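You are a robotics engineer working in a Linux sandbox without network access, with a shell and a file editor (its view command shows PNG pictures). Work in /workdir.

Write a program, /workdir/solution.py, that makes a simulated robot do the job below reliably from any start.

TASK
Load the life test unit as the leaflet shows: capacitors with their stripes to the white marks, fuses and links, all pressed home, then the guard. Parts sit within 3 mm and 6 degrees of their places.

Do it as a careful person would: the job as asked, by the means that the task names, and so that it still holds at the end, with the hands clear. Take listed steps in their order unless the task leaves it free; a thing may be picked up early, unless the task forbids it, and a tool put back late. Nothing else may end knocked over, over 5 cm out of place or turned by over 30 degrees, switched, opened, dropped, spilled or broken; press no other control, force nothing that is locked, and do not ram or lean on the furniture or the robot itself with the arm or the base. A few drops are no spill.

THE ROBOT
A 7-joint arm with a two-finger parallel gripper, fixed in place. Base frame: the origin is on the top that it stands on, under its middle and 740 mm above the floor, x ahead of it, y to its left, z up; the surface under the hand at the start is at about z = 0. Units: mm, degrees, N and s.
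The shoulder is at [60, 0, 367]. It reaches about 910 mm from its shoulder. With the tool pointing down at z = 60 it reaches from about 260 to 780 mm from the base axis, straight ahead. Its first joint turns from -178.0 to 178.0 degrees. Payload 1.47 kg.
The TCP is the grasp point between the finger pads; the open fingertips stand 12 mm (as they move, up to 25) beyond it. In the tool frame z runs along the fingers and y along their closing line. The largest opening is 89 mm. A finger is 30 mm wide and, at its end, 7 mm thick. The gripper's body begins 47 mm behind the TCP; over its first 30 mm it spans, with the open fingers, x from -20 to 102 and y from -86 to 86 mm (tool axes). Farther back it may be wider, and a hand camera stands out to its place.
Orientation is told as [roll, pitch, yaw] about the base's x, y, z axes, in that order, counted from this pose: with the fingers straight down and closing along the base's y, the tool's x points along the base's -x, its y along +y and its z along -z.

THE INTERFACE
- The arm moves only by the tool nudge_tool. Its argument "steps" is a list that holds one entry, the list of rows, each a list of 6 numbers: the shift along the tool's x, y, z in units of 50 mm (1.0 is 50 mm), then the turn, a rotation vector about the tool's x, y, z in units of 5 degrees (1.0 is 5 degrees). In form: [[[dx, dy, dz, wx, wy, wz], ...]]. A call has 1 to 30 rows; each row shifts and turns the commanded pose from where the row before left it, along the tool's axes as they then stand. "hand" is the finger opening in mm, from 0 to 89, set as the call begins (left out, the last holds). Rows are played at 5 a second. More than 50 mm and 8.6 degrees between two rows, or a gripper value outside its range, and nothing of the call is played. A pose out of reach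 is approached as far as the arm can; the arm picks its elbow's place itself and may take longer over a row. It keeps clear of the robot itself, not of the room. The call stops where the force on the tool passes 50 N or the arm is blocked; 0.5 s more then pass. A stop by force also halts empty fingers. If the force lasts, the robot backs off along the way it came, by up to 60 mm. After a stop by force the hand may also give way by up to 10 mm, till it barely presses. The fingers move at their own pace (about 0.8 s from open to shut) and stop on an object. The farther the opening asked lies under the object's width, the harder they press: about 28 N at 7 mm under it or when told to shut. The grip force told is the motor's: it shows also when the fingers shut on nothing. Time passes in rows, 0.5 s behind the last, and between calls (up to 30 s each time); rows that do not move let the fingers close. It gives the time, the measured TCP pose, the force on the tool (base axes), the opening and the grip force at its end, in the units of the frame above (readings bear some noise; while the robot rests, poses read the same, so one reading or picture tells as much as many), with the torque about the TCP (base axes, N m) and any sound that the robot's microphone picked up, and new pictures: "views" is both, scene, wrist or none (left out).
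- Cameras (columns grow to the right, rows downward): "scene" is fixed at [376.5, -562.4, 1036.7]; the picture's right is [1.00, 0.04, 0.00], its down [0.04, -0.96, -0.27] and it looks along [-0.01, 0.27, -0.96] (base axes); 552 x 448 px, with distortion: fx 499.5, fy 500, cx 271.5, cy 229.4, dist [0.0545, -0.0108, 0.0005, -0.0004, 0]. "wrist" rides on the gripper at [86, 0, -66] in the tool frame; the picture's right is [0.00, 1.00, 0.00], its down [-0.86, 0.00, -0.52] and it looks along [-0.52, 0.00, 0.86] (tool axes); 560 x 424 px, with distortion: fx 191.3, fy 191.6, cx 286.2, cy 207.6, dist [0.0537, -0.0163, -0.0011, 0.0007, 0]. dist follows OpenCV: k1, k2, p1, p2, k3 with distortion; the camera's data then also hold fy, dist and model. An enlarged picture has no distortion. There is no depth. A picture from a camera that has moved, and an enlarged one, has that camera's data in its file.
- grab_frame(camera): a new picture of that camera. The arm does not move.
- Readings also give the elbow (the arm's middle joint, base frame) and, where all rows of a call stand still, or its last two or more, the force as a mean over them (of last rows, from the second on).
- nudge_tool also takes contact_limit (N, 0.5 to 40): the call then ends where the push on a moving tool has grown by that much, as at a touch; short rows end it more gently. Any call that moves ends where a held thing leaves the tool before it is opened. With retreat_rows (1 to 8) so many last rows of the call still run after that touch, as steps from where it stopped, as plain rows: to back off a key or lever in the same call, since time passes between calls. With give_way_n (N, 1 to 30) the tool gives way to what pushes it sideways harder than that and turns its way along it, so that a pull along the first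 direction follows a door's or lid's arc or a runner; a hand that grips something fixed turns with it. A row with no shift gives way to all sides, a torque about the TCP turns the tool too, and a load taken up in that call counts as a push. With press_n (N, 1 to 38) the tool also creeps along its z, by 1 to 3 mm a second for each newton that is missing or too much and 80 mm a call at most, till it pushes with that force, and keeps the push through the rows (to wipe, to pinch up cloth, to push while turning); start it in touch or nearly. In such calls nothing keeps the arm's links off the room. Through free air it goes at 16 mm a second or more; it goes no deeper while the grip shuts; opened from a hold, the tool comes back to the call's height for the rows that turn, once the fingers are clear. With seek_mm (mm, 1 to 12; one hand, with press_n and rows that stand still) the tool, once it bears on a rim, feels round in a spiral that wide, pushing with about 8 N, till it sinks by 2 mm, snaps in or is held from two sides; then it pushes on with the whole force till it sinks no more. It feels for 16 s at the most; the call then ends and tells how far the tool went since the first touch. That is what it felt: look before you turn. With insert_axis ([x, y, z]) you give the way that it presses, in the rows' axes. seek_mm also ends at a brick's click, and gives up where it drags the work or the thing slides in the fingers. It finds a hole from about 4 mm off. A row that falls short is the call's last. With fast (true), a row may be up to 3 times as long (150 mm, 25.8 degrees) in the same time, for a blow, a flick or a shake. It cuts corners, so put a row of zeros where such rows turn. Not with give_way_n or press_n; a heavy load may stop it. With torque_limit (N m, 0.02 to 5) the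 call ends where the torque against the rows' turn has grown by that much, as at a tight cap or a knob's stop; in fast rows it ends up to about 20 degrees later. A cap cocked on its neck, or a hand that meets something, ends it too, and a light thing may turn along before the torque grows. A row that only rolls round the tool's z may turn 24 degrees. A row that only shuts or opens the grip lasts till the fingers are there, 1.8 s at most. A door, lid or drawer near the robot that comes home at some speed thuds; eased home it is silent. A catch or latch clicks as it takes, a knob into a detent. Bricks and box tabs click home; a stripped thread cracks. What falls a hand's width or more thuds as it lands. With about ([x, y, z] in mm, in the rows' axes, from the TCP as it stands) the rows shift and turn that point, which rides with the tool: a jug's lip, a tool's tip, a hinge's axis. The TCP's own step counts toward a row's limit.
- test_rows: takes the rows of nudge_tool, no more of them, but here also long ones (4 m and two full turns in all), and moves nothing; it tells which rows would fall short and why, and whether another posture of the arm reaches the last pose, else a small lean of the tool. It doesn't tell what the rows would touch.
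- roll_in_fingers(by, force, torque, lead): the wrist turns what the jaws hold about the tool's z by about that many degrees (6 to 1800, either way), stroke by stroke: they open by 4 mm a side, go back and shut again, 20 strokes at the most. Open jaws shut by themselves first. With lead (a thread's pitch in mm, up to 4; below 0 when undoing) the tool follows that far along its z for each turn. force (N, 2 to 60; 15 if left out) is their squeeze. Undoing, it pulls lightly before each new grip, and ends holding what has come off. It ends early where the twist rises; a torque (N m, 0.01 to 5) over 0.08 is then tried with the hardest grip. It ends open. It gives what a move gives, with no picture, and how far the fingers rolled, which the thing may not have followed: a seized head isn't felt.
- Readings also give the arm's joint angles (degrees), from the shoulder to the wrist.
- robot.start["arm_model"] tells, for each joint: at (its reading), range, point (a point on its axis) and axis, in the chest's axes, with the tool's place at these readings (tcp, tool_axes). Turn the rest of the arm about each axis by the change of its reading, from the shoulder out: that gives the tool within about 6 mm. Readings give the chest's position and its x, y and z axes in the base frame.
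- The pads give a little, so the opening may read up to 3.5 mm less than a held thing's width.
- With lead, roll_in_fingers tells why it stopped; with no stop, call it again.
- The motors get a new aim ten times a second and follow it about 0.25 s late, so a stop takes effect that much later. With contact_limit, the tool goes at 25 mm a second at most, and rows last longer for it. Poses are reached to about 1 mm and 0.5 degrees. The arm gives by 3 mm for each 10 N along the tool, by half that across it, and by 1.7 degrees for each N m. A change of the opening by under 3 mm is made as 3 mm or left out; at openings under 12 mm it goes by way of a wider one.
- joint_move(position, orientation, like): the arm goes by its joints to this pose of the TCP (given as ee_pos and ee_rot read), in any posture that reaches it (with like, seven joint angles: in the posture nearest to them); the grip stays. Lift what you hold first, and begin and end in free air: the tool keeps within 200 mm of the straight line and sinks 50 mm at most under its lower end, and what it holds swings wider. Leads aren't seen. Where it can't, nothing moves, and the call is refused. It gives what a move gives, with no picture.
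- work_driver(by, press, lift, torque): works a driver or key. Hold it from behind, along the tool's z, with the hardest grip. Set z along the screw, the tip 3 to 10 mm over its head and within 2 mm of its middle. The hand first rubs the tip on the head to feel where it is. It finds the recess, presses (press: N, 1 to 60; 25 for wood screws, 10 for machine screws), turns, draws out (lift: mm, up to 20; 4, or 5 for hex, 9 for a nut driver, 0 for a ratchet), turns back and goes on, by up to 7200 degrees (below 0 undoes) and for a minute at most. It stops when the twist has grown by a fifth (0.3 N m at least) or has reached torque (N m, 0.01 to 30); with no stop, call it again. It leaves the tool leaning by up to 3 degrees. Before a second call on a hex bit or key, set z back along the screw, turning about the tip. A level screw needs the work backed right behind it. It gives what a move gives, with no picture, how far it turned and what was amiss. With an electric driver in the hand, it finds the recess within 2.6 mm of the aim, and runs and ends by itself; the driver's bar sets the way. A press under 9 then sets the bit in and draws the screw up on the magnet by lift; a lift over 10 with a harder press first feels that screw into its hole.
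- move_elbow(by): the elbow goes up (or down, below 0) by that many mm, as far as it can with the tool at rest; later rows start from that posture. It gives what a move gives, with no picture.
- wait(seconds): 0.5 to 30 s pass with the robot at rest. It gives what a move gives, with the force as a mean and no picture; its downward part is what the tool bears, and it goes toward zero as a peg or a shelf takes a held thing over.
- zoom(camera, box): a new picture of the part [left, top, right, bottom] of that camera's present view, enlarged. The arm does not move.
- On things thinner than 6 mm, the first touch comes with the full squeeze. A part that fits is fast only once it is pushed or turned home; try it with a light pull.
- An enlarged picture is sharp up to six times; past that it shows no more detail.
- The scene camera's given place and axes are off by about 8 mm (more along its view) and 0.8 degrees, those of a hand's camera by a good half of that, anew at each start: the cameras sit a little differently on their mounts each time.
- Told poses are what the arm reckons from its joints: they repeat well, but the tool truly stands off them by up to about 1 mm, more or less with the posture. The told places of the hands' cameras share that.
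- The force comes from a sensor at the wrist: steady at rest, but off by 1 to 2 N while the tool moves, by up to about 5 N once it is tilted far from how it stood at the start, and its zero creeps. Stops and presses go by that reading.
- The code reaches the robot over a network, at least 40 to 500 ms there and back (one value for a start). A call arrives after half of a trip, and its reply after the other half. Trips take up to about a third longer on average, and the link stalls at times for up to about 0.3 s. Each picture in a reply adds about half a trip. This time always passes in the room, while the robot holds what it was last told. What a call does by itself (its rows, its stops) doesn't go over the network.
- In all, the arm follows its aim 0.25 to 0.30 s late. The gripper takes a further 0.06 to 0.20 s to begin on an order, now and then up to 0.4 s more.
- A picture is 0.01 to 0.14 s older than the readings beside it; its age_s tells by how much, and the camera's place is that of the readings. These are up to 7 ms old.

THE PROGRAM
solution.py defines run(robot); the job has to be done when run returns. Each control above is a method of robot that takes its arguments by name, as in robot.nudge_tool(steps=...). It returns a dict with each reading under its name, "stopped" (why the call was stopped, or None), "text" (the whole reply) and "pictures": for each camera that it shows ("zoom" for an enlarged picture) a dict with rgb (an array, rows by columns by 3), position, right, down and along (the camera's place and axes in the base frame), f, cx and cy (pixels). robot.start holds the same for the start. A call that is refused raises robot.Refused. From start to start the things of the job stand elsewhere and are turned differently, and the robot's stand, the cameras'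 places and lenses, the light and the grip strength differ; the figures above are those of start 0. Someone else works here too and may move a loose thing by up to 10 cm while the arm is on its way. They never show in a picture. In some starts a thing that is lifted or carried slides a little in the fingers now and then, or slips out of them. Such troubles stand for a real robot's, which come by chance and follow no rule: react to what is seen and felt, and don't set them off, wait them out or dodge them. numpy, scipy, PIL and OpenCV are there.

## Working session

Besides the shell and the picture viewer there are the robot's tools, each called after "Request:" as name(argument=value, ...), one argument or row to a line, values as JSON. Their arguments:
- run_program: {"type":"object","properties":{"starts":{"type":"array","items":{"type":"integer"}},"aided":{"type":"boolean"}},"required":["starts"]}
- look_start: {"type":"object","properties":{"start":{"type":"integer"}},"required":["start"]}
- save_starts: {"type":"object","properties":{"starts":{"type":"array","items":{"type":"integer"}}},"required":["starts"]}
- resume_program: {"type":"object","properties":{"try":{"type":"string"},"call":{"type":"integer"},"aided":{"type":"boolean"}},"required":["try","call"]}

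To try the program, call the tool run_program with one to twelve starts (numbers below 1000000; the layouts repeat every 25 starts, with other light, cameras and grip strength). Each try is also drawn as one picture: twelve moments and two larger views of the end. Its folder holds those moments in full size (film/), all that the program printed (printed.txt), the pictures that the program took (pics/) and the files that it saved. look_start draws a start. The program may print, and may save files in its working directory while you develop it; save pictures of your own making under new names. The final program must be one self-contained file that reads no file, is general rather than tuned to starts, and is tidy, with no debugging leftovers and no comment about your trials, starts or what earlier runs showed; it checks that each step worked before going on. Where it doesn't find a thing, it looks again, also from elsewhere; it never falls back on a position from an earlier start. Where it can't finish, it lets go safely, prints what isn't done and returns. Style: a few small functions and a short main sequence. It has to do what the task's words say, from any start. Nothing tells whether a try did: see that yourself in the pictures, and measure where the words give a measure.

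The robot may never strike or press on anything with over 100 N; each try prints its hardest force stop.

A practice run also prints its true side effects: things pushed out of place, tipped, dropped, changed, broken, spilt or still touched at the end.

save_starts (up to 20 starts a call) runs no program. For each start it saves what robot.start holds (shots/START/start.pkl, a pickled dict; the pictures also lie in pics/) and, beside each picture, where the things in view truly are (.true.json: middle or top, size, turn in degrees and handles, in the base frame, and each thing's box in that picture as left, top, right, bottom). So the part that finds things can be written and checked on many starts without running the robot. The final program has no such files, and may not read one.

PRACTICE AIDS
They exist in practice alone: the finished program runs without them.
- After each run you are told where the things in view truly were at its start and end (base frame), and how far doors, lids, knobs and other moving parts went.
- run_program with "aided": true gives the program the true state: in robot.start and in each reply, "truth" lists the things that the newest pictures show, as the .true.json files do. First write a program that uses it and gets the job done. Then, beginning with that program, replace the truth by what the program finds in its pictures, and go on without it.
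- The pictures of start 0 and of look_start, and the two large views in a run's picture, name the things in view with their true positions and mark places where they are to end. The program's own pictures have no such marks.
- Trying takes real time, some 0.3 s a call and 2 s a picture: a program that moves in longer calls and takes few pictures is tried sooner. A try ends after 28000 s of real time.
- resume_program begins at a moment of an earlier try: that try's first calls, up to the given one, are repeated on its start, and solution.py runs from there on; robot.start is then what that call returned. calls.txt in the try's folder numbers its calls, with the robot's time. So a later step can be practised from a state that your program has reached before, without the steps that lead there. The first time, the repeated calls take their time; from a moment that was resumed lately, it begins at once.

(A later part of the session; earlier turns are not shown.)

```bash
cd /workdir; cat src/f_fit.py src/g_plan.py
```

```text
# ---------------------------------------------------------------- fitting a part's pose to pictures

# Rows of skin: point, normal times area, material. Rows of edges: point, length along it, the two normals.
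Shape = namedtuple("Shape", "skin edges")
BODY, STRIPE, LID, PIN = range(4)


def edge_rows(a, b, first, second):
    count = int(norm(b - a) / 3.5) + 1
    return [np.r_[a + (b - a) * (i + 0.5) / count, (b - a) / count, first, second] for i in range(count)]


def convex_piece(corners, spacing):
    """Points spread over the hull of these corners, and the hull's edges."""
    hull = ConvexHull(corners)
    normals, (a, b, c) = hull.equations[:, :3], np.swapaxes(corners[hull.simplices], 0, 1)
    count = int(hull.area / spacing ** 2)
    face = np.searchsorted(np.cumsum(norm(np.cross(b - a, c - a)) / 2), (np.arange(count) + 0.5) * hull.area / count)
    u, v = np.sort(np.arange(1, count + 1)[:, None] * [0.7548777, 0.5698403] % 1, 1).T[..., None]
    skin = np.c_[a[face] * u + b[face] * (v - u) + c[face] * (1 - v), normals[face] * hull.area / count]
    edges = []
    for i, (triangle, neighbours) in enumerate(zip(hull.simplices, hull.neighbors)):
        for k, j in enumerate(neighbours):
            start, end = corners[np.delete(triangle, k)]
            if i < j and normals[i] @ normals[j] < 0.9999 and norm(end - start) > 1.9:
                edges += edge_rows(start, end, normals[i], normals[j])
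    return skin, np.array(edges).reshape(-1, 12)


def capacitor_markings(radius, top):
    """The borders of the stripe, of the bare lid and of the white tab on it."""
    rows = []
    for a, b in zip(circle(radius + 0.1, 1.5 - top, [-21, 21]), circle(radius + 0.1, top - 1.5, [-21, 21])):
        rows += edge_rows(a, b, a * [1, 1, 0] / radius, np.zeros(3))
    lid = circle(0.74 * radius, top + 0.1, np.arange(30, 331, 15))
    tab = np.array([(-4, 5.5 - radius), (-4, 1 - radius), (4, 1 - radius), (4, 5.5 - radius), (-4, 5.5 - radius)])
    for path in (lid, np.c_[tab, np.full(5, top + 0.4)]):
        for a, b in zip(path, path[1:]):
            rows += edge_rows(a, b, UP, np.zeros(3))
    return np.array(rows)


@cache
def shape_of(kind):
    half, bevel, signs = np.array(kind.size) / 2, kind.bevel, grid([-1, 1], [-1, 1], [-1, 1])
    low, tip = -half[2], -half[2] - kind.pin_length
    if kind.family == "capacitor":
        corners = [circle(half[0] - a, side * (half[2] - b)) for a, b in ((0, bevel), (bevel, 0)) for side in (-1, 1)]
        pins = [np.vstack([circle(0.9, z, np.arange(0, 360, 60)) for z in (low, tip)]) + [0, y, 0] for y in (-5, 5)]
    else:
        spokes = grid([0, 1], [0, 1], [0, 1])[1:]
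        corners = [sign * (half - bevel + bevel * spokes / norm(spokes)[:, None]) for sign in signs]
        pins = {"fuse": [grid([x - 4.1, x + 4.1], [-0.5, 0.5], [low, tip]) for x in (-8, 8)], "guard": [],
                "link": [np.vstack([circle(2, z, np.arange(0, 360, 45)) for z in (low, tip + 1)]) + [x, 0, 0]
                         for x in (-9.5, 9.5)]}[kind.family]
    pieces = [convex_piece(np.vstack(corners), np.sqrt(half[0] * half[2]) / 4)] + [convex_piece(pin, 3.2) for pin in pins]
    skin, edges = (np.vstack(rows) for rows in zip(*pieces))
    x, y, z = skin[:, :3].T
    material = np.where(z < low - 0.01, PIN, BODY)
    if kind.family == "capacitor":
        material[(z > half[2] - 0.01) & (np.hypot(x, y) < 0.74 * half[0])] = LID
        material[(y < 5 - half[0]) & (np.abs(x) < 0.34 * half[0]) & (z > low + bevel)] = STRIPE
        edges = np.vstack([edges, capacitor_markings(half[0], half[2])])
    return Shape(np.c_[skin, material], edges)


def unhidden(kind, points, eyes):
    """False for those points of the pins that lie behind the body."""
    half = np.array(kind.size) / 2
    under, above = -half[2] - points[:, 2], eyes[:, 2] - points[:, 2]
    crossing = points[:, :2] + (eyes - points)[:, :2] * (under / np.maximum(above, 1e-6))[:, None]
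    inside = norm(crossing) < half[0] if kind.family == "capacitor" else (np.abs(crossing) < half[:2]).all(1)
    return (under < 0.01) | ~inside


def carry(poses, points):
    """Carry each point by a pose of its own."""
    return np.einsum("nij,nj->ni", poses[:, :3, :3], points) + poses[:, :3, 3]


class Evidence:
    """What one view tells about a part of this kind: its colours and its edges."""

    def __init__(self, view, kind, place):
        self.view, self.kind, self.shape = copy(view), kind, shape_of(kind)
        self.scale = view.f / view.depth(place)
        smooth = blur(view.rgb, max(0.7, 0.2 * self.scale))
        red, blue, light = tints(smooth)
        self.body, white = shade(smooth, kind.colour), shade(smooth, "white")
        pin = shade(smooth, "gold" if kind is LINK else "metal")
        self.materials = np.dstack([2 * self.body - 1, 1.5 * white - self.body - 0.5, 0.3 - 1.3 * self.body,
                                    1.5 * pin - self.body - 0.3])
        if kind.family == "fuse":
            self.materials[..., BODY] = np.maximum(self.materials[..., BODY], ramp(light, 235, 248) - 1.05)
        self.tones = np.dstack([red, blue, 0.6 * np.log(light + 8)])
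        dx, dy = (cv2.Sobel(self.tones, -1, *order, scale=self.scale / 8) for order in ((1, 0), (0, 1)))
        xx, xy, yy = (dx * dx).sum(2), (dx * dy).sum(2), (dy * dy).sum(2)
        grain = np.dstack([xx - yy, 2 * xy]) / (xx + yy + 0.02)[..., None]
        self.grains = {width: blur(grain, width * self.scale) * np.hypot(1, 1.6 * width) for width in (1.2, 0.4)}

    def outline(self, poses):
        """The edges that show for each pose: its index, the points, their pixels and the edges' run in pixels."""
        edges, eyes = self.shape.edges, apply(inverse(poses), [self.view.pose[:3, 3]])[:, 0]
        first, second = (eyes @ n.T > (edges[:, :3] * n).sum(1) for n in (edges[:, 6:9], edges[:, 9:]))
        which, row = np.nonzero(first != second)
        keep = unhidden(self.kind, edges[row, :3], eyes[which])
        which, edges = which[keep], edges[row[keep]]
        pixels = self.view.project(carry(poses[which], edges[:, :3]))
        return which, edges[:, :3], pixels, self.view.project(carry(poses[which], edges[:, :3] + edges[:, 3:6])) - pixels

    def score(self, poses, width):
        skin, eyes = self.shape.skin, apply(inverse(poses), [self.view.pose[:3, 3]])[:, 0]
        areas = (eyes @ skin[:, 3:6].T - (skin[:, :3] * skin[:, 3:6]).sum(1)) / norm(eyes)[:, None]
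        which, row = np.nonzero(areas > 0)
        values = sample(self.materials, self.view.project(carry(poses[which], skin[row, :3])))
        values = values[np.arange(len(row)), skin[row, 6].astype(int)] * unhidden(self.kind, skin[row, :3], eyes[which])
        facing = areas[which, row] / norm(skin[:, 3:6])[row]
        region = np.bincount(which, values * areas[which, row] * np.where(values < 0, ramp(facing, 0, 0.45), 1), len(poses))
        which, _, pixels, run = self.outline(poses)
        double = np.c_[run[:, 1] ** 2 - run[:, 0] ** 2, -2 * run[:, 0] * run[:, 1]] / (norm(run) + 1e-6)[:, None]
        along = (sample(self.grains[width], pixels) * double).sum(1) / self.scale
        return region + 4 * np.bincount(which, along - 0.25 * norm(run) / self.scale, len(poses))

    def misses(self, T, reach):
        """For each edge point its place, image normal, the way (mm) to the edge found within reach, and weights."""
        _, points, pixels, run = self.outline(T[None])
        normals = run[:, ::-1] * [1, -1] / (norm(run) + 1e-6)[:, None]
        steps = np.arange(-reach - 0.2, reach + 0.21, 0.1)
        lines = pixels[:, None] + normals[:, None] * steps[:, None] * self.scale
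        tones = sum(sample(self.tones, lines + run[:, None] * s) for s in (-0.25, 0, 0.25)) / 3
        slope = norm(tones[:, 4:] - tones[:, :-4]) / 0.4
        crest = np.c_[np.zeros(len(slope), bool), (slope[:, 1:-1] >= slope[:, :-2]) & (slope[:, 1:-1] > slope[:, 2:])]
        best = (np.sqrt(slope[:, :-1]) * crest * np.exp(-0.5 * (steps[2:-3] / reach) ** 2)).argmax(1)
        a, b, c = (slope[np.arange(len(best)), np.maximum(best + k, 0)] for k in (-1, 0, 1))
        way = steps[2 + best] + 0.05 * (a - c) / np.minimum(a - 2 * b + c, -1e-6)
        lengths = norm(run) / self.scale * self.view.shows(pixels, 3)
        return points, normals, way, lengths, ramp(b, 0.04, 0.15) * (best > 0)


def climb(score, poses, spreads, width, brood=14):
    """Improve each pose by random steps of shrinking size; returns the poses and scores, best first."""
    for spread in spreads:
        steps = RANDOM.normal(size=(len(poses), brood, 6)) * spread * np.array([1, 1, 1, 4, 4, 4])
        steps[:, 0] = 0
        steps[:, 1::2] *= 0.4
        young = poses[:, None] @ twist(steps)
        scores = score(young.reshape(-1, 4, 4), width).reshape(len(poses), brood)
        poses = young[np.arange(len(poses)), scores.argmax(1)]
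    return poses[np.argsort(-scores.max(1))], np.sort(scores.max(1))[::-1]


def likenesses(kind):
    """The turns that leave a part's body looking nearly the same."""
    if kind.family == "capacitor":
        return (turn("y", [0, 180])[:, None] @ turn("z", np.arange(0, 360, 15))).reshape(-1, 4, 4)
    return turn("y", [0, 90, 180, 270])


def polish(evidences, T, prior=None):
    """Draw the pose onto the edges; also tells for each view the share of the outline that has an edge under it.

    Views may slide a little against each other, as the arm's told poses are not exact.
    `prior` maps poses to further residuals, each scaled so that 1 counts like an edge point 1 mm off.
    """
    probes, count = twist(np.vstack([np.zeros(6), 0.01 * np.eye(6)])), len(evidences)
    slides = np.zeros(2 * count)
    for reach in (1.8, 1.6, 1.2, 0.8, 0.8, 0.6, 0.6):
        rows, support = [], []
        for evidence, own in zip(evidences, np.eye(count)):
            points, normals, way, lengths, strength = evidence.misses(T, reach)
            moved = (evidence.view.project(apply(T @ probes, points)) * normals).sum(2) / evidence.scale
            weights = np.sqrt(lengths / 3 * strength / (1 + (way / reach * 3) ** 2))
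            rows.append(np.c_[100 * (moved[1:] - moved[0]).T, np.kron(own, normals), way] * weights[:, None])
            support.append((lengths * strength * (np.abs(way) < 0.4)).sum() / max(lengths.sum(), 60))
        if prior:
            extra = prior(T @ probes)
            rows.append(np.c_[100 * (extra[1:] - extra[0]).T, np.zeros((len(extra[0]), 2 * count)), -extra[0]])
        stiffness = np.r_[[0.1] * 3, [0.03] * 3, [0.8 if count > 1 else 100] * 2 * count]
        rows = np.vstack(rows + [np.c_[np.diag(stiffness), -stiffness * np.r_[np.zeros(6), slides]]])
        step = np.linalg.lstsq(rows[:, :-1], rows[:, -1], rcond=None)[0]
        T, slides = T @ twist(step[:6]), slides + step[6:]
        for evidence, slide in zip(evidences, step[6:].reshape(-1, 2)):
            evidence.view.centre = evidence.view.centre + slide * evidence.scale
    return T, np.array(support)


Fit = namedtuple("Fit", "pose support colour margin")


def colour_share(evidence, T):
    """How much of the body that faces the camera has the part's colour."""
    skin = evidence.shape.skin
    eye = apply(inverse(T), [evidence.view.pose[:3, 3]])
    areas = np.maximum(((eye - skin[:, :3]) * skin[:, 3:6]).sum(1), 0) * (skin[:, 6] == BODY)
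    return np.average(sample(evidence.body, evidence.view.project(apply(T, skin[:, :3]))), weights=areas)


def fit_part(views, kind, place, radius):
    """A part in any attitude, or the upright guard, near this place; `margin` is the lead over the reversed pose."""
    evidences = [Evidence(view, kind, place) for view in views]

    def score(poses, width):
        return sum(evidence.score(poses, width) for evidence in evidences) - 1e4 * (kind is GUARD) * (1 - poses[:, 2, 2] ** 2)

    offsets = grid(*[np.arange(-radius, radius + 1, 2.0)] * 2, np.arange(-20, 21, 2.0))
    mass = sum(sample(blur(e.body, 7 * e.scale), e.view.project(place + offsets)) for e in evidences)
    middle = place + offsets[(mass / len(views) - 0.15 * (norm(offsets) / radius) ** 2).argmax()]
    poses = pose(Rotation.random(1200, RANDOM).as_matrix(), middle + 2.5 * RANDOM.normal(size=(1200, 3)))
    poses, _ = climb(score, poses[np.argsort(-score(poses, 1.2))[:30]], np.geomspace(3.5, 1.2, 9), 1.2)
    for count, width, spreads in ((8, 1.2, np.geomspace(1.5, 0.5, 7)), (4, 0.4, np.geomspace(0.8, 0.25, 7))):
        twins = poses[:count, None] @ likenesses(kind)
        scores = score(twins.reshape(-1, 4, 4), width).reshape(count, 2, -1)
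        twins = twins.reshape(count, 2, -1, 4, 4)[np.arange(count)[:, None], [0, 1], scores.argmax(2)]
        poses, scores = climb(score, twins.reshape(-1, 4, 4), spreads, width)
    reverse = scores[poses[:, :3, 2] @ poses[0, :3, 2] < 0.5]
    T, support = polish(evidences, poses[0])
    return Fit(T, support, np.array([colour_share(e, T) for e in evidences]), scores[0] - reverse.max(initial=-999))


def refit(view, kind, T, prior, spread):
    """Follow a known part in one view. It is taken to be about where it was, unless another pose fits clearly better.

    `prior(poses, trust)` gives residuals that hold what one view can't tell.
    """
    evidence = Evidence(view, kind, T[:3, 3])

    def score(poses, width):
        return evidence.score(poses, width) - 25 * (prior(poses, 0.2) ** 2).sum(1)

    stayed, (support,) = polish([evidence], T, lambda poses: prior(poses, 1))
    if support < 0.85:
        poses, _ = climb(score, np.repeat(T[None], 12, 0), np.geomspace(spread, 0.6, 10), 1.2)
        poses, _ = climb(score, poses[:4], np.geomspace(0.6, 0.2, 5), 0.4)
        moved, (better,) = polish([evidence], poses[0], lambda poses: prior(poses, 0.2))
        if better > support + 0.1:
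            stayed, support = moved, better
    return Fit(stayed, support, colour_share(evidence, stayed), 0)


# ---------------------------------------------------------------- choosing grips

Grips = namedtuple("Grips", "pose width cost firm")
Goals = namedtuple("Goals", "pose cost most_lean")
Move = namedtuple("Move", "grip width opening firm way_in goal way_out postures cost")
HOVER, LEAD_IN, PECKS = 45.0, 5.5, 40


@cache
def square_grips(kind):
    """Tool poses in the part's frame, with the width held and a cost that grows as the pads' hold shrinks."""
    width, depth, height = kind.size
    if kind.family == "capacitor":
        sides = [(turn("z", a), width, (2.5, height / 2 - 1), 0) for a in range(0, 360, 15)]
    else:
        sides = ([(turn("z", a), depth, (width / 2 - 1, height / 2 - 1), 0) for a in (0, 180)]
                 + [(turn("z", a), width, (depth / 2 - 1, height / 2 - 1), 2 * (kind is GUARD)) for a in (90, 270)]
                 + [(shift(z=-kind.pin_length / 2) @ turn("x", a), height + kind.pin_length, (10, 1.5), 5) for a in (90, 270)])
    step = 15 if kind.family == "capacitor" else 7.5
    lean, aside, reach = grid(np.arange(0, 360, step), np.arange(-20, 21, 4), np.arange(-10, 15, step / 4)).T
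    poses, widths, costs = [], [], []
    for side, held, patch, extra in sides:
        tools = turn("y", lean) @ pose(DOWN) @ shift(aside, 0, reach - fingertip(held))
        face = grid(np.linspace(-0.85, 0.85, 7) * patch[0], [0], np.linspace(-0.92, 0.92, 13) * patch[1])
        x, _, z = np.moveaxis(apply(inverse(tools), face), -1, 0)
        on = (np.abs(x) < 15) & (z < fingertip(held) - 0.5) & (z > -5)
        count = np.maximum(on.sum(1), 1)
        spread = np.sqrt(12 * sum((v * v * on).sum(1) / count - ((v * on).sum(1) / count) ** 2 for v in (x, z)) + 1e-6)
        good = (spread > 8) & (on.mean(1) > 0.17)
        if kind is GUARD:
            good &= gap_of(hand_spheres(held), side @ tools, part_solids(kind, np.eye(4))[1:]) > 2.5
        poses.append(side @ tools[good])
        widths.append(np.full(good.sum(), held))
        costs.append((extra + 2 * (1 - on.mean(1)) ** 2 + 3 * ramp(spread, 17, 8) + np.abs(aside) / 25)[good])
    return Grips(*map(np.concatenate, (poses, widths, costs)), True)


def levelling(kind, T):
    """The turn about a leaning capacitor's axis that brings its x axis uppermost."""
    return np.degrees(np.arctan2(T[2, 1], T[2, 0])) if kind.family == "capacitor" and abs(T[2, 2]) < 0.98 else 0


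def firm_grips(part):
    grips = square_grips(part.kind)
    return grips._replace(pose=turn("z", levelling(part.kind, part.pose)) @ grips.pose)


def pinches(part):
    """Grips on any two spots that face each other: good enough to carry the part, as it lies, out of a tight place."""
    shape = shape_of(part.kind)
    points = np.vstack([shape.skin[:, :3], shape.edges[:, :3]])
    on_pin = points[:, 2] < -part.kind.size[2] / 2 - 0.1
    yaw, lean, roll = grid(np.arange(0, 360, 10), np.arange(-45, 46, 15), [-15, 0, 15]).T
    tools = inverse(pose(part.pose[:3, :3])) @ turn("z", yaw) @ turn("y", lean) @ turn("x", roll) @ pose(DOWN)
    x, y, z = np.moveaxis(apply(inverse(tools), points).astype(np.float32), -1, 0)
    poses, widths, costs = [], [], []
    for aside, reach in grid(np.arange(-28, 29, 4), np.arange(-11, 11, 2.5)):
        inset = np.minimum(15 - np.abs(x - aside), reach - z)
        outer, spots, good = [], [], True
        for side in (y, -y):
            outer.append(np.where(inset > -1, side, -99).max(1))
            near = np.exp(np.where(inset > 2, 2 * (side - outer[-1][:, None]), -60))
            good &= near.max(1) > 0.1
            spots.append(near @ np.c_[points, on_pin] / near.sum(1, keepdims=True))
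        width, line = outer[0] + outer[1], (spots[0] - spots[1])[:, :3]
        skew = np.degrees(np.arccos(np.clip((line * tools[:, :3, 1]).sum(1) / (norm(line) + 1e-6), -1, 1)))
        good &= (skew < 27) & (width > 6)
        poses.append((tools @ shift(aside, (outer[0] - outer[1]) / 2, reach - fingertip(np.maximum(width, 0))))[good])
        widths.append(width[good].round())
        costs.append((3 + skew / 12 + norm((spots[0] + spots[1])[:, :3]) / 16 + 1.5 * (spots[0] + spots[1])[:, 3])[good])
    return Grips(*map(np.concatenate, (poses, widths, costs)), False)


def lean_of(tools):
    return np.degrees(np.arccos(np.clip(-tools[..., 2, 2], -1, 1)))


def strain(tools):
    """A rough cost of tool poses for the arm, from the lean and from where the wrist must be."""
    wrist = apply(tools, [(0, 0, -260)])[..., 0, :] - [60, 0, 367]
    return ((lean_of(tools) / 55) ** 2 + 4 * ramp(norm(wrist), 560, 760)
            + 4 * ramp(norm(wrist[..., :2]), 300, 120) + 100 * (norm(wrist) > 800))


def hand_gaps(tools, widths, slack, solids, sweep=True):
    """The gap round the hand at each pose; its body has to keep 5 mm more than the fingers."""
    gaps = np.zeros(len(tools))
    for width in np.unique(widths):
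        fingers = finger_spheres(width + slack, width if sweep else None)
        gaps[widths == width] = gap_of(np.vstack([fingers, PALM + [0, 0, 0, 5]]), tools[widths == width], solids)
    return gaps


def doubts(tools, widths, slack, misses):
    """A cost for tool poses close to the robot's own stand, or like those that have missed before."""
    cost = 4 * ramp(hand_gaps(tools, widths, slack, STAND), 16, 5)
    for miss in misses:
        far, angle = apart(miss, tools)
        cost += 2.5 * ramp(far / 15 + angle / 30, 1.8, 0)
    return cost


def ways_back(tools, widths, slack, solids):
    """For each pose the better way to back off, upwards between the fingers or along the tool, and its gap."""
    along, across = -tools[:, :3, 2], tools[:, :3, 1]
    upwards = UP - across * across[:, 2:]
    ways = np.stack([upwards / norm(upwards)[:, None], along])
    gaps = np.array([np.min([hand_gaps(pose(p=way * far) @ tools, widths, slack, solids, False) - 0.05 * far
                             for far in (7, 16, 28, HOVER)], 0) for way in ways])
    best = (gaps[1] > gaps[0] + 2) & (gaps[0] < 3)
    return ways[best.astype(int), np.arange(len(tools))], gaps[best.astype(int), np.arange(len(tools))]


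def plan_move(hand, grips, start, goals, floor, solids, misses):
    """The best way found to take a part from its pose to one of the goals with one grip, or None."""
    arm, (goals, goal_costs, most_lean) = hand.arm, goals
    picks = start @ grips.pose
    tips, tilts = apply(grips.pose, grid([-16, 16], [0], [24.5])), np.unique(goals[:, 2].round(3), axis=0).T
    above_board = (tips @ tilts[:3] + tilts[3]).min(1) > floor[-1].pose[2, 3] + floor[-1].half[2] + 0.5
    upright = -grips.pose[:, :3, 2] @ tilts[:3] > np.cos(np.radians(most_lean + 0.5))
    usable = np.flatnonzero((above_board & upright).any(1) & (lean_of(picks) < 70) & (np.abs(picks[:, 2, 1]) < 0.6)
                            & ((tips @ start[2, :3]).min(1) + start[2, 3] > -1.5))
    usable = usable[hand_gaps(picks[usable], grips.width[usable], 5, floor) > 0.9]
    for slack in (10, 5):
        gaps = hand_gaps(picks[usable], grips.width[usable], slack, solids)
        free = usable[gaps > 0.5]
        costs = grips.cost[free] + strain(picks[free]) + 2 * ramp(gaps[gaps > 0.5], 4, 0) + 2 * np.abs(picks[free, 2, 1])
        costs += doubts(picks[free], grips.width[free], slack, misses)
        keep = np.argsort(costs + RANDOM.random(len(costs)))[:60000 // len(goals)]
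        free, costs = free[keep], costs[keep]
        puts = goals[None] @ grips.pose[free, None]
        totals = costs[:, None] + goal_costs + strain(puts) + 100 * (lean_of(puts) > most_lean + 0.5)
        order = np.argsort((totals + RANDOM.random(totals.shape)).ravel())[:(totals < 100).sum()]
        for batch in np.array_split(order, len(order) // 400 + 1)[:12]:
            i, j = np.unravel_index(batch, totals.shape)
            gaps = hand_gaps(puts[i, j], grips.width[free[i]], 6, floor + solids)
            total = totals[i, j] + 2 * ramp(gaps, 4, 0) + doubts(puts[i, j], grips.width[free[i]], 6, misses)
            best = np.flatnonzero(gaps > 1)
            best = best[np.argsort(total[best] + RANDOM.random(len(best)))[:40]]
            i, j, total = free[i[best]], j[best], total[best]
            if not len(best):
                continue
            ends = [picks[i], goals[j] @ grips.pose[i]]
            (way_in, gap_in), (way_out, gap_out) = (ways_back(tools, grips.width[i], room, floor + solids)
                                                    for tools, room in zip(ends, (slack, 6)))
            postures, q = [], hand.joints
            for tools, way in zip(ends, (way_in, way_out)):
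                q, cost = arm.postures(tools, floor + solids, q)
                q, arrived = arm.solve(pose(p=way * HOVER) @ tools, q, 12)
                total = total + cost / 2 + np.where(arrived, 0, np.inf)
                postures.append(q)
            total[np.minimum(gap_in, gap_out) < 0] = np.inf
            k = total.argmin()
            if np.isfinite(total[k]):
                width = grips.width[i[k]]
                return Move(grips.pose[i[k]], width, width + slack, grips.firm, way_in[k], goals[j[k]], way_out[k],
                            [q[k] for q in postures], total[k] + (slack < 10))
    return None
```

```bash
cd /workdir; sed -i '/^ROOM = /d' src/b_things.py; python dev/final.py; ls runs | tail -3; ls runs/033*; d=$(ls -d runs/033*/*75* 2>/dev/null | head -1); echo $d; ls $d | head -30; grep -n "SETBACK\|STOPPED\|SOUND\|find_unit\|=====" $d/log.txt | cut -c1-220 | head -70
```

```text
unused top/defs: [] unused attrs: []
undefined: []
1969 lines; longest 144
033_start42
033_start46
033_start75
runs/033_start19:
calls.txt
film
film.png
log.txt
n001.jpg
n002.jpg
n003.jpg
n004.jpg
n005.jpg
n006.jpg
n007.jpg
n008.jpg
n009.jpg
n010.jpg
n011.jpg
n012.jpg
n013.jpg
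n014.jpg
n015.jpg
n016.jpg
n017.jpg
n018.jpg
n019.jpg
n020.jpg
n021.jpg
n022.jpg
n023.jpg
n024.jpg
n025.jpg
n026.jpg
n027.jpg
n028.jpg
n029.jpg
n030.jpg
n031.jpg
n032.jpg
n033.jpg
n034.jpg
n035.jpg
n036.jpg
n037.jpg
n038.jpg
n039.jpg
n040.jpg
n041.jpg
n042.jpg
n043.jpg
n044.jpg
n045.jpg
n046.jpg
n047.jpg
n048.jpg
n049.jpg
n050.jpg
n051.jpg
n052.jpg
n053.jpg
n054.jpg
n055.jpg
n056.jpg
n057.jpg
n058.jpg
n059.jpg
n060.jpg
n061.jpg
n062.jpg
n063.jpg
n064.jpg
n065.jpg
n066.jpg
n067.jpg
n068.jpg
n069.jpg
n070.jpg
n071.jpg
n072.jpg
n073.jpg
n074.jpg
n075.jpg
n076.jpg
n077.jpg
n078.jpg
n079.jpg
n080.jpg
n081.jpg
n082.jpg
n083.jpg
n084.jpg
n085.jpg
n086.jpg
n087.jpg
n088.jpg
n089.jpg
n090.jpg
n091.jpg
n092.jpg
n093.jpg
n094.jpg
n095.jpg
n096.jpg
n097.jpg
n098.jpg
n099.jpg
n100.jpg
n101.jpg
n102.jpg
n103.jpg
n104.jpg
n105.jpg
n106.jpg
n107.jpg
n108.jpg
n109.jpg
n110.jpg
n111.jpg
n112.jpg
n113.jpg
n114.jpg
n115.jpg
n116.jpg
n117.jpg
n118.jpg
n119.jpg
n120.jpg
n121.jpg
n122.jpg
n123.jpg
pics
printed.txt
solution.py
start.pkl
state0.pkl
state1.pkl
state2.pkl
state3.pkl
state4.pkl
state5.pkl
state6.pkl
state7.pkl
state8.pkl

runs/033_start20:
calls.txt
film
film.png
log.txt
n001.jpg
n002.jpg
n003.jpg
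n004.jpg
n005.jpg
n006.jpg
n007.jpg
n008.jpg
n009.jpg
n010.jpg
n011.jpg
n012.jpg
n013.jpg
n014.jpg
n015.jpg
n016.jpg
n017.jpg
n018.jpg
n019.jpg
n020.jpg
n021.jpg
n022.jpg
n023.jpg
n024.jpg
n025.jpg
n026.jpg
n027.jpg
n028.jpg
n029.jpg
n030.jpg
n031.jpg
n032.jpg
n033.jpg
n034.jpg
n035.jpg
n036.jpg
n037.jpg
n038.jpg
n039.jpg
n040.jpg
n041.jpg
n042.jpg
n043.jpg
n044.jpg
n045.jpg
n046.jpg
n047.jpg
n048.jpg
n049.jpg
n050.jpg
n051.jpg
n052.jpg
n053.jpg
n054.jpg
n055.jpg
n056.jpg
n057.jpg
n058.jpg
n059.jpg
n060.jpg
n061.jpg
n062.jpg
n063.jpg
n064.jpg
n065.jpg
n066.jpg
n067.jpg
n068.jpg
n069.jpg
n070.jpg
n071.jpg
n072.jpg
n073.jpg
n074.jpg
n075.jpg
n076.jpg
n077.jpg
n078.jpg
n079.jpg
n080.jpg
n081.jpg
n082.jpg
n083.jpg
n084.jpg
n085.jpg
n086.jpg
n087.jpg
n088.jpg
n089.jpg
n090.jpg
n091.jpg
n092.jpg
n093.jpg
n094.jpg
n095.jpg
n096.jpg
n097.jpg
n098.jpg
n099.jpg
n100.jpg
n101.jpg
n102.jpg
n103.jpg
n104.jpg
pics
printed.txt
solution.py
start.pkl
state0.pkl
state1.pkl
state2.pkl
state3.pkl
state4.pkl
state5.pkl
state6.pkl
state7.pkl
state8.pkl

runs/033_start28:
calls.txt
film
film.png
log.txt
n001.jpg
n002.jpg
n003.jpg
n004.jpg
n005.jpg
n006.jpg
n007.jpg
n008.jpg
n009.jpg
n010.jpg
n011.jpg
n012.jpg
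n013.jpg
n014.jpg
n015.jpg
n016.jpg
n017.jpg
n018.jpg
n019.jpg
n020.jpg
n021.jpg
n022.jpg
n023.jpg
n024.jpg
n025.jpg
n026.jpg
n027.jpg
n028.jpg
n029.jpg
n030.jpg
n031.jpg
n032.jpg
n033.jpg
n034.jpg
n035.jpg
n036.jpg
n037.jpg
n038.jpg
n039.jpg
n040.jpg
n041.jpg
n042.jpg
n043.jpg
n044.jpg
n045.jpg
n046.jpg
n047.jpg
n048.jpg
n049.jpg
n050.jpg
n051.jpg
n052.jpg
n053.jpg
n054.jpg
n055.jpg
n056.jpg
n057.jpg
n058.jpg
n059.jpg
n060.jpg
n061.jpg
n062.jpg
n063.jpg
n064.jpg
n065.jpg
n066.jpg
n067.jpg
n068.jpg
n069.jpg
n070.jpg
n071.jpg
n072.jpg
n073.jpg
n074.jpg
n075.jpg
n076.jpg
n077.jpg
n078.jpg
n079.jpg
n080.jpg
n081.jpg
n082.jpg
n083.jpg
n084.jpg
n085.jpg
n086.jpg
n087.jpg
n088.jpg
n089.jpg
n090.jpg
n091.jpg
n092.jpg
n093.jpg
n094.jpg
n095.jpg
n096.jpg
n097.jpg
n098.jpg
n099.jpg
n100.jpg
n101.jpg
n102.jpg
n103.jpg
n104.jpg
n105.jpg
n106.jpg
n107.jpg
n108.jpg
n109.jpg
n110.jpg
n111.jpg
n112.jpg
n113.jpg
n114.jpg
n115.jpg
n116.jpg
n117.jpg
n118.jpg
n119.jpg
n120.jpg
n121.jpg
n122.jpg
n123.jpg
n124.jpg
n125.jpg
n126.jpg
pics
printed.txt
solution.py
start.pkl
state0.pkl
state1.pkl
state2.pkl
state3.pkl
state4.pkl
state5.pkl
state6.pkl
state7.pkl
state8.pkl
state9.pkl

runs/033_start30:
calls.txt
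film
film.png
log.txt
n001.jpg
n002.jpg
n003.jpg
n004.jpg
n005.jpg
n006.jpg
n007.jpg
n008.jpg
n009.jpg
n010.jpg
n011.jpg
n012.jpg
n013.jpg
n014.jpg
n015.jpg
n016.jpg
n017.jpg
n018.jpg
n019.jpg
n020.jpg
n021.jpg
n022.jpg
n023.jpg
n024.jpg
n025.jpg
n026.jpg
n027.jpg
n028.jpg
n029.jpg
n030.jpg
n031.jpg
n032.jpg
n033.jpg
n034.jpg
n035.jpg
n036.jpg
n037.jpg
n038.jpg
n039.jpg
n040.jpg
n041.jpg
n042.jpg
n043.jpg
n044.jpg
n045.jpg
n046.jpg
n047.jpg
n048.jpg
n049.jpg
n050.jpg
n051.jpg
n052.jpg
n053.jpg
n054.jpg
n055.jpg
n056.jpg
n057.jpg
n058.jpg
n059.jpg
n060.jpg
n061.jpg
n062.jpg
n063.jpg
n064.jpg
n065.jpg
n066.jpg
n067.jpg
n068.jpg
n069.jpg
n070.jpg
n071.jpg
n072.jpg
n073.jpg
n074.jpg
n075.jpg
n076.jpg
n077.jpg
n078.jpg
n079.jpg
n080.jpg
n081.jpg
n082.jpg
n083.jpg
n084.jpg
n085.jpg
n086.jpg
n087.jpg
n088.jpg
n089.jpg
n090.jpg
n091.jpg
n092.jpg
n093.jpg
n094.jpg
n095.jpg
n096.jpg
n097.jpg
n098.jpg
n099.jpg
n100.jpg
n101.jpg
n102.jpg
n103.jpg
n104.jpg
n105.jpg
n106.jpg
n107.jpg
n108.jpg
n109.jpg
n110.jpg
n111.jpg
n112.jpg
pics
printed.txt
solution.py
start.pkl
state0.pkl
state1.pkl
state2.pkl
state3.pkl
state4.pkl
state5.pkl
state6.pkl
state7.pkl

runs/033_start31:
calls.txt
film
film.png
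log.txt
n001.jpg
n002.jpg
n003.jpg
n004.jpg
n005.jpg
n006.jpg
n007.jpg
n008.jpg
n009.jpg
n010.jpg
n011.jpg
n012.jpg
n013.jpg
n014.jpg
n015.jpg
n016.jpg
n017.jpg
n018.jpg
n019.jpg
n020.jpg
n021.jpg
n022.jpg
n023.jpg
n024.jpg
n025.jpg
n026.jpg
n027.jpg
n028.jpg
n029.jpg
n030.jpg
n031.jpg
n032.jpg
n033.jpg
n034.jpg
n035.jpg
n036.jpg
n037.jpg
n038.jpg
n039.jpg
n040.jpg
n041.jpg
n042.jpg
n043.jpg
n044.jpg
n045.jpg
n046.jpg
n047.jpg
n048.jpg
n049.jpg
n050.jpg
n051.jpg
n052.jpg
n053.jpg
n054.jpg
n055.jpg
n056.jpg
n057.jpg
n058.jpg
n059.jpg
n060.jpg
n061.jpg
n062.jpg
n063.jpg
n064.jpg
n065.jpg
n066.jpg
n067.jpg
n068.jpg
n069.jpg
n070.jpg
n071.jpg
n072.jpg
n073.jpg
n074.jpg
n075.jpg
n076.jpg
n077.jpg
n078.jpg
n079.jpg
n080.jpg
n081.jpg
n082.jpg
n083.jpg
n084.jpg
n085.jpg
n086.jpg
n087.jpg
n088.jpg
n089.jpg
n090.jpg
n091.jpg
n092.jpg
n093.jpg
n094.jpg
n095.jpg
n096.jpg
n097.jpg
n098.jpg
n099.jpg
n100.jpg
n101.jpg
n102.jpg
n103.jpg
n104.jpg
n105.jpg
n106.jpg
n107.jpg
pics
printed.txt
solution.py
start.pkl
state0.pkl
state1.pkl
state2.pkl
state3.pkl
state4.pkl
state5.pkl
state6.pkl
state7.pkl
state8.pkl

runs/033_start33:
calls.txt
film
film.png
log.txt
n001.jpg
n002.jpg
n003.jpg
n004.jpg
n005.jpg
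n006.jpg
n007.jpg
n008.jpg
n009.jpg
n010.jpg
n011.jpg
n012.jpg
n013.jpg
n014.jpg
n015.jpg
n016.jpg
n017.jpg
n018.jpg
n019.jpg
n020.jpg
n021.jpg
n022.jpg
n023.jpg
n024.jpg
n025.jpg
n026.jpg
n027.jpg
n028.jpg
n029.jpg
n030.jpg
n031.jpg
n032.jpg
n033.jpg
n034.jpg
n035.jpg
n036.jpg
n037.jpg
n038.jpg
n039.jpg
n040.jpg
n041.jpg
n042.jpg
n043.jpg
n044.jpg
n045.jpg
n046.jpg
n047.jpg
n048.jpg
n049.jpg
n050.jpg
n051.jpg
n052.jpg
n053.jpg
n054.jpg
n055.jpg
n056.jpg
n057.jpg
n058.jpg
n059.jpg
n060.jpg
n061.jpg
n062.jpg
n063.jpg
n064.jpg
n065.jpg
n066.jpg
n067.jpg
n068.jpg
n069.jpg
n070.jpg
n071.jpg
n072.jpg
n073.jpg
n074.jpg
n075.jpg
n076.jpg
n077.jpg
n078.jpg
n079.jpg
n080.jpg
n081.jpg
n082.jpg
n083.jpg
n084.jpg
n085.jpg
n086.jpg
n087.jpg
n088.jpg
n089.jpg
n090.jpg
n091.jpg
n092.jpg
n093.jpg
n094.jpg
n095.jpg
n096.jpg
n097.jpg
n098.jpg
n099.jpg
n100.jpg
n101.jpg
n102.jpg
n103.jpg
n104.jpg
n105.jpg
n106.jpg
n107.jpg
n108.jpg
n109.jpg
n110.jpg
pics
printed.txt
solution.py
start.pkl
state0.pkl
state1.pkl
state2.pkl
state3.pkl
state4.pkl
state5.pkl
state6.pkl
state7.pkl
state8.pkl

runs/033_start34:
calls.txt
film
film.png
log.txt
n001.jpg
n002.jpg
n003.jpg
n004.jpg
n005.jpg
n006.jpg
n007.jpg
n008.jpg
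n009.jpg
n010.jpg
n011.jpg
n012.jpg
n013.jpg
n014.jpg
n015.jpg
n016.jpg
n017.jpg
n018.jpg
n019.jpg
n020.jpg
n021.jpg
n022.jpg
n023.jpg
n024.jpg
n025.jpg
n026.jpg
n027.jpg
n028.jpg
n029.jpg
n030.jpg
n031.jpg
n032.jpg
n033.jpg
n034.jpg
n035.jpg
n036.jpg
n037.jpg
n038.jpg
n039.jpg
n040.jpg
n041.jpg
n042.jpg
n043.jpg
n044.jpg
n045.jpg
n046.jpg
n047.jpg
n048.jpg
n049.jpg
n050.jpg
n051.jpg
n052.jpg
n053.jpg
n054.jpg
n055.jpg
n056.jpg
n057.jpg
n058.jpg
n059.jpg
n060.jpg
n061.jpg
n062.jpg
n063.jpg
n064.jpg
n065.jpg
n066.jpg
n067.jpg
n068.jpg
n069.jpg
n070.jpg
n071.jpg
n072.jpg
n073.jpg
n074.jpg
n075.jpg
n076.jpg
n077.jpg
n078.jpg
n079.jpg
n080.jpg
n081.jpg
n082.jpg
n083.jpg
n084.jpg
n085.jpg
n086.jpg
n087.jpg
n088.jpg
n089.jpg
n090.jpg
n091.jpg
n092.jpg
n093.jpg
n094.jpg
n095.jpg
n096.jpg
n097.jpg
n098.jpg
n099.jpg
n100.jpg
n101.jpg
n102.jpg
n103.jpg
n104.jpg
n105.jpg
n106.jpg
n107.jpg
n108.jpg
n109.jpg
n110.jpg
n111.jpg
n112.jpg
n113.jpg
n114.jpg
n115.jpg
n116.jpg
n117.jpg
n118.jpg
n119.jpg
n120.jpg
n121.jpg
n122.jpg
n123.jpg
n124.jpg
n125.jpg
n126.jpg
n127.jpg
n128.jpg
n129.jpg
n130.jpg
n131.jpg
n132.jpg
n133.jpg
n134.jpg
n135.jpg
n136.jpg
n137.jpg
n138.jpg
n139.jpg
n140.jpg
pics
printed.txt
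solution.py
start.pkl
state0.pkl
state1.pkl
state10.pkl
state2.pkl
state3.pkl
state4.pkl
state5.pkl
state6.pkl
state7.pkl
state8.pkl
state9.pkl
statecover.pkl

runs/033_start35:
calls.txt
film
film.png
log.txt
n001.jpg
n002.jpg
n003.jpg
n004.jpg
n005.jpg
n006.jpg
n007.jpg
n008.jpg
n009.jpg
n010.jpg
n011.jpg
n012.jpg
n013.jpg
n014.jpg
n015.jpg
n016.jpg
n017.jpg
n018.jpg
n019.jpg
n020.jpg
n021.jpg
n022.jpg
n023.jpg
n024.jpg
n025.jpg
n026.jpg
n027.jpg
n028.jpg
n029.jpg
n030.jpg
n031.jpg
n032.jpg
n033.jpg
n034.jpg
n035.jpg
n036.jpg
n037.jpg
n038.jpg
n039.jpg
n040.jpg
n041.jpg
n042.jpg
n043.jpg
n044.jpg
n045.jpg
n046.jpg
n047.jpg
n048.jpg
n049.jpg
n050.jpg
n051.jpg
n052.jpg
n053.jpg
n054.jpg
n055.jpg
n056.jpg
n057.jpg
n058.jpg
n059.jpg
n060.jpg
n061.jpg
n062.jpg
n063.jpg
n064.jpg
n065.jpg
n066.jpg
n067.jpg
n068.jpg
n069.jpg
n070.jpg
n071.jpg
n072.jpg
n073.jpg
n074.jpg
n075.jpg
n076.jpg
n077.jpg
n078.jpg
n079.jpg
n080.jpg
n081.jpg
n082.jpg
n083.jpg
n084.jpg
n085.jpg
n086.jpg
n087.jpg
n088.jpg
n089.jpg
n090.jpg
n091.jpg
n092.jpg
n093.jpg
n094.jpg
n095.jpg
n096.jpg
n097.jpg
n098.jpg
n099.jpg
n100.jpg
n101.jpg
n102.jpg
n103.jpg
n104.jpg
n105.jpg
n106.jpg
n107.jpg
n108.jpg
n109.jpg
n110.jpg
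n111.jpg
n112.jpg
n113.jpg
n114.jpg
n115.jpg
n116.jpg
n117.jpg
n118.jpg
n119.jpg
n120.jpg
n121.jpg
n122.jpg
pics
printed.txt
solution.py
start.pkl
state0.pkl
state1.pkl
state10.pkl
state2.pkl
state3.pkl
state4.pkl
state5.pkl
state6.pkl
state7.pkl
state8.pkl
state9.pkl

runs/033_start37:
calls.txt
film
film.png
log.txt
n001.jpg
n002.jpg
n003.jpg
n004.jpg
n005.jpg
n006.jpg
n007.jpg
n008.jpg
n009.jpg
n010.jpg
n011.jpg
n012.jpg
n013.jpg
n014.jpg
n015.jpg
n016.jpg
n017.jpg
n018.jpg
n019.jpg
n020.jpg
n021.jpg
n022.jpg
n023.jpg
n024.jpg
n025.jpg
n026.jpg
n027.jpg
n028.jpg
n029.jpg
n030.jpg
n031.jpg
n032.jpg
n033.jpg
n034.jpg
n035.jpg
n036.jpg
n037.jpg
n038.jpg
n039.jpg
n040.jpg
n041.jpg
n042.jpg
n043.jpg
n044.jpg
n045.jpg
n046.jpg
n047.jpg
n048.jpg
n049.jpg
n050.jpg
n051.jpg
n052.jpg
n053.jpg
n054.jpg
n055.jpg
n056.jpg
n057.jpg
n058.jpg
n059.jpg
n060.jpg
n061.jpg
n062.jpg
n063.jpg
n064.jpg
n065.jpg
n066.jpg
n067.jpg
n068.jpg
n069.jpg
n070.jpg
n071.jpg
n072.jpg
n073.jpg
n074.jpg
n075.jpg
n076.jpg
n077.jpg
n078.jpg
n079.jpg
n080.jpg
n081.jpg
n082.jpg
n083.jpg
n084.jpg
n085.jpg
n086.jpg
n087.jpg
n088.jpg
n089.jpg
n090.jpg
n091.jpg
n092.jpg
n093.jpg
n094.jpg
n095.jpg
n096.jpg
n097.jpg
n098.jpg
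n099.jpg
n100.jpg
n101.jpg
n102.jpg
n103.jpg
n104.jpg
n105.jpg
n106.jpg
pics
printed.txt
solution.py
start.pkl
state0.pkl
state1.pkl
state2.pkl
state3.pkl
state4.pkl
state5.pkl
state6.pkl
state7.pkl
state8.pkl
state9.pkl

runs/033_start42:
calls.txt
film
film.png
log.txt
n001.jpg
n002.jpg
n003.jpg
n004.jpg
n005.jpg
n006.jpg
n007.jpg
n008.jpg
n009.jpg
n010.jpg
n011.jpg
n012.jpg
n013.jpg
n014.jpg
n015.jpg
n016.jpg
n017.jpg
n018.jpg
n019.jpg
n020.jpg
n021.jpg
n022.jpg
n023.jpg
n024.jpg
n025.jpg
n026.jpg
n027.jpg
n028.jpg
n029.jpg
n030.jpg
n031.jpg
n032.jpg
n033.jpg
n034.jpg
n035.jpg
n036.jpg
n037.jpg
n038.jpg
n039.jpg
n040.jpg
n041.jpg
n042.jpg
n043.jpg
n044.jpg
n045.jpg
n046.jpg
n047.jpg
n048.jpg
n049.jpg
n050.jpg
n051.jpg
n052.jpg
n053.jpg
n054.jpg
n055.jpg
n056.jpg
n057.jpg
n058.jpg
n059.jpg
n060.jpg
n061.jpg
n062.jpg
n063.jpg
n064.jpg
n065.jpg
n066.jpg
n067.jpg
n068.jpg
n069.jpg
n070.jpg
n071.jpg
n072.jpg
n073.jpg
n074.jpg
n075.jpg
n076.jpg
n077.jpg
n078.jpg
n079.jpg
n080.jpg
n081.jpg
n082.jpg
n083.jpg
n084.jpg
n085.jpg
n086.jpg
n087.jpg
n088.jpg
n089.jpg
n090.jpg
n091.jpg
n092.jpg
n093.jpg
n094.jpg
n095.jpg
n096.jpg
n097.jpg
n098.jpg
n099.jpg
n100.jpg
n101.jpg
n102.jpg
n103.jpg
n104.jpg
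n105.jpg
n106.jpg
n107.jpg
n108.jpg
n109.jpg
n110.jpg
n111.jpg
n112.jpg
n113.jpg
n114.jpg
n115.jpg
n116.jpg
n117.jpg
n118.jpg
n119.jpg
n120.jpg
n121.jpg
n122.jpg
n123.jpg
n124.jpg
pics
printed.txt
solution.py
start.pkl
state0.pkl
state1.pkl
state2.pkl
state3.pkl
state4.pkl
state5.pkl
state6.pkl
state7.pkl
state8.pkl
state9.pkl

runs/033_start46:
calls.txt
film
film.png
log.txt
n001.jpg
n002.jpg
n003.jpg
n004.jpg
n005.jpg
n006.jpg
n007.jpg
n008.jpg
n009.jpg
n010.jpg
n011.jpg
n012.jpg
n013.jpg
n014.jpg
n015.jpg
n016.jpg
n017.jpg
n018.jpg
n019.jpg
n020.jpg
n021.jpg
n022.jpg
n023.jpg
n024.jpg
n025.jpg
n026.jpg
n027.jpg
n028.jpg
n029.jpg
n030.jpg
n031.jpg
n032.jpg
n033.jpg
n034.jpg
n035.jpg
n036.jpg
n037.jpg
n038.jpg
n039.jpg
n040.jpg
n041.jpg
n042.jpg
n043.jpg
n044.jpg
n045.jpg
n046.jpg
n047.jpg
n048.jpg
n049.jpg
n050.jpg
n051.jpg
n052.jpg
n053.jpg
n054.jpg
n055.jpg
n056.jpg
n057.jpg
n058.jpg
n059.jpg
n060.jpg
n061.jpg
n062.jpg
n063.jpg
n064.jpg
n065.jpg
n066.jpg
n067.jpg
n068.jpg
n069.jpg
n070.jpg
n071.jpg
n072.jpg
n073.jpg
n074.jpg
n075.jpg
n076.jpg
n077.jpg
n078.jpg
n079.jpg
n080.jpg
n081.jpg
n082.jpg
n083.jpg
n084.jpg
n085.jpg
n086.jpg
n087.jpg
n088.jpg
n089.jpg
n090.jpg
n091.jpg
n092.jpg
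n093.jpg
n094.jpg
n095.jpg
n096.jpg
n097.jpg
n098.jpg
n099.jpg
n100.jpg
pics
printed.txt
solution.py
start.pkl
state0.pkl
state1.pkl
state2.pkl
state3.pkl
state4.pkl
state5.pkl
state6.pkl
state7.pkl
state8.pkl

runs/033_start75:
calls.txt
film
film.png
log.txt
n001.jpg
n002.jpg
n003.jpg
n004.jpg
n005.jpg
n006.jpg
n007.jpg
n008.jpg
n009.jpg
n010.jpg
n011.jpg
n012.jpg
n013.jpg
n014.jpg
n015.jpg
n016.jpg
n017.jpg
n018.jpg
n019.jpg
n020.jpg
n021.jpg
n022.jpg
n023.jpg
n024.jpg
n025.jpg
n026.jpg
n027.jpg
n028.jpg
n029.jpg
n030.jpg
n031.jpg
n032.jpg
n033.jpg
n034.jpg
n035.jpg
n036.jpg
n037.jpg
n038.jpg
n039.jpg
n040.jpg
n041.jpg
n042.jpg
n043.jpg
n044.jpg
n045.jpg
n046.jpg
n047.jpg
n048.jpg
n049.jpg
n050.jpg
n051.jpg
n052.jpg
n053.jpg
n054.jpg
n055.jpg
n056.jpg
n057.jpg
n058.jpg
n059.jpg
n060.jpg
n061.jpg
n062.jpg
n063.jpg
n064.jpg
n065.jpg
n066.jpg
n067.jpg
n068.jpg
n069.jpg
n070.jpg
n071.jpg
n072.jpg
n073.jpg
n074.jpg
n075.jpg
n076.jpg
n077.jpg
n078.jpg
n079.jpg
n080.jpg
n081.jpg
n082.jpg
n083.jpg
n084.jpg
n085.jpg
n086.jpg
n087.jpg
n088.jpg
n089.jpg
n090.jpg
pics
printed.txt
solution.py
start.pkl
state0.pkl
state1.pkl
state2.pkl
state3.pkl
state4.pkl
state5.pkl
state6.pkl
state7.pkl
state8.pkl
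runs/033_start19/n075.jpg
runs/033_start19/n075.jpggrep: runs/033_start19/n075.jpg/log.txt: Not a directory
```

```bash
cd /workdir; d=runs/033_start75; grep -n "SETBACK\|STOPPED\|SOUND\|find_unit\|=====\|MOVE" $d/log.txt | cut -c1-190 | head -80; df -h /workdir | tail -1
```

```text
1:t0 c0 cpu1  ===== set_up call 0
15:t180 c111 cpu55  ===== 0 call 111
16:t180 c111 cpu58  MOVE socket0 blue capacitor [423.6  -32.18  22.59] True True 1.13 11.66 15.17 -0.26 [ 390.4 -219.2   55.2    0.1    0.2  -44.9] 30 40
17:t190 c114 cpu59  find_unit 0.66 0.86 0.00
43:t267 c161 cpu61  ===== 1 call 161
44:t267 c161 cpu65  MOVE socket1 brown capacitor [ 240.66 -206.7    23.5 ] False True 3.84 45.22 45.00 0.71 [ 331.5 -112.2   35.1    0.     0.   -14.9] 25 35
56:t322 c195 cpu74  MOVE socket1 brown capacitor [ 332.26 -111.16   34.41] True True 1.84 0.08 0.18 0.00 [ 431.2 -259.9   51.     0.1    0.2  -44.9] 25 35
57:t333 c198 cpu75  find_unit 0.68 0.18 0.00
77:t402 c242 cpu77  ===== 2 call 242
78:t402 c242 cpu80  MOVE socket2 blue capacitor [ 179.72 -204.78   25.5 ] False True 3.53 30.27 60.00 0.87 [ 331.5 -112.2   39.1    0.     0.    75.1] 30 40
89:t460 c276 cpu91  MOVE socket2 blue capacitor [ 331.47 -110.19   38.97] True True 0.99 15.19 14.86 -0.26 [ 472.2 -301.3   54.9    0.1    0.2  -45. ] 30 40
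90:t470 c279 cpu92  find_unit 0.65 0.65 0.00
116:t544 c326 cpu93  ===== 3 call 326
117:t544 c326 cpu96  MOVE socket3 brown capacitor [304.22 -12.95  23.27] False True 3.99 45.04 45.00 -0.71 [ 331.5 -112.2   35.1    0.     0.   135.1] 25 35
129:t600 c361 cpu106  MOVE socket3 brown capacitor [ 331.07 -110.38   34.47] True True 1.85 0.18 0.18 -0.00 [ 355.1 -254.7   51.2    0.1    0.2  -45. ] 25 35
130:t611 c364 cpu107  find_unit 0.59 0.87 1.00
157:t692 c417 cpu109  ===== 4 call 417
158:t692 c417 cpu110  MOVE socket4 blue capacitor [198.66 -61.77  25.9 ] False True 4.92 60.40 30.00 -0.50 [ 331.5 -112.2   39.1    0.     0.   105.1] 30 40
169:t744 c447 cpu120  MOVE socket4 blue capacitor [ 331.2  -110.95   38.78] True True 1.04 14.75 15.03 -0.26 [ 396.6 -295.6   55.1    0.1    0.2  -45. ] 30 40
170:t756 c450 cpu121  find_unit 0.58 0.41 0.00
192:t819 c492 cpu123  ===== 5 call 492
193:t819 c492 cpu124  MOVE socket5 brown capacitor [ 322.87 -158.95   22.74] False True 4.94 43.88 45.00 -0.71 [ 331.5 -112.2   35.1    0.     0.   -14.9] 25 35
209:t890 c536 cpu134  MOVE socket5 brown capacitor [ 333.72 -111.66   34.69] True True 1.81 0.28 0.18 -0.00 [ 437.6 -336.7   50.9    0.1    0.2  -45. ] 25 35
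210:t900 c539 cpu135  find_unit 0.72 0.64 0.00
237:t976 c588 cpu137  ===== 6 call 588
238:t976 c588 cpu143  MOVE socket6 yellow fuse [ 524.83 -431.3    33.99] True True 1.42 14.36 14.82 -0.26 [ 316.8 -292.8   57.4    0.2   -0.1  135.1] 8.80 18.80
239:t986 c591 cpu144  find_unit 0.54 1.32 1.00
270:t1036 c626 cpu145  STOPPED nudge_tool stopped in row 4: the held thing left the tool; the commanded pose is now the measured one
272:t1037 c627 cpu145  SETBACK the part has slipped out 
273:t1044 c632 cpu146  find_unit 0.58 9.59 1.00
279:t1115 c674 cpu175  MOVE socket6 yellow fuse [ 518.99 -413.36   41.16] True True 0.76 9.33 7.32 0.13 [ 316.5 -284.9   57.4    0.2   -0.1  135.9] 8.80 18.80
280:t1127 c677 cpu176  find_unit 0.55 1.29 0.00
339:t1257 c772 cpu179  ===== 7 call 772
340:t1257 c772 cpu179  MOVE socket7 red fuse [ 331.89 -440.83    6.66] True True 8.38 60.66 52.49 -0.79 [ 358.9 -325.5   57.2    0.2   -0.1  135.8] 28.80 38.80
341:t1261 c775 cpu180  find_unit 0.59 1.45 0.00
372:t1343 c831 cpu182  ===== 8 call 831
373:t1343 c831 cpu182  MOVE socket8 orange fuse [ 515.35 -555.05   14.64] True True 6.87 37.61 52.49 -0.79 [ 400.3 -365.5   57.     0.2   -0.1  135.9] 28.80 38.80
374:t1347 c834 cpu183  find_unit 0.67 0.36 0.00
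/dev/vda        252G  7.4G   74G  10% /
```

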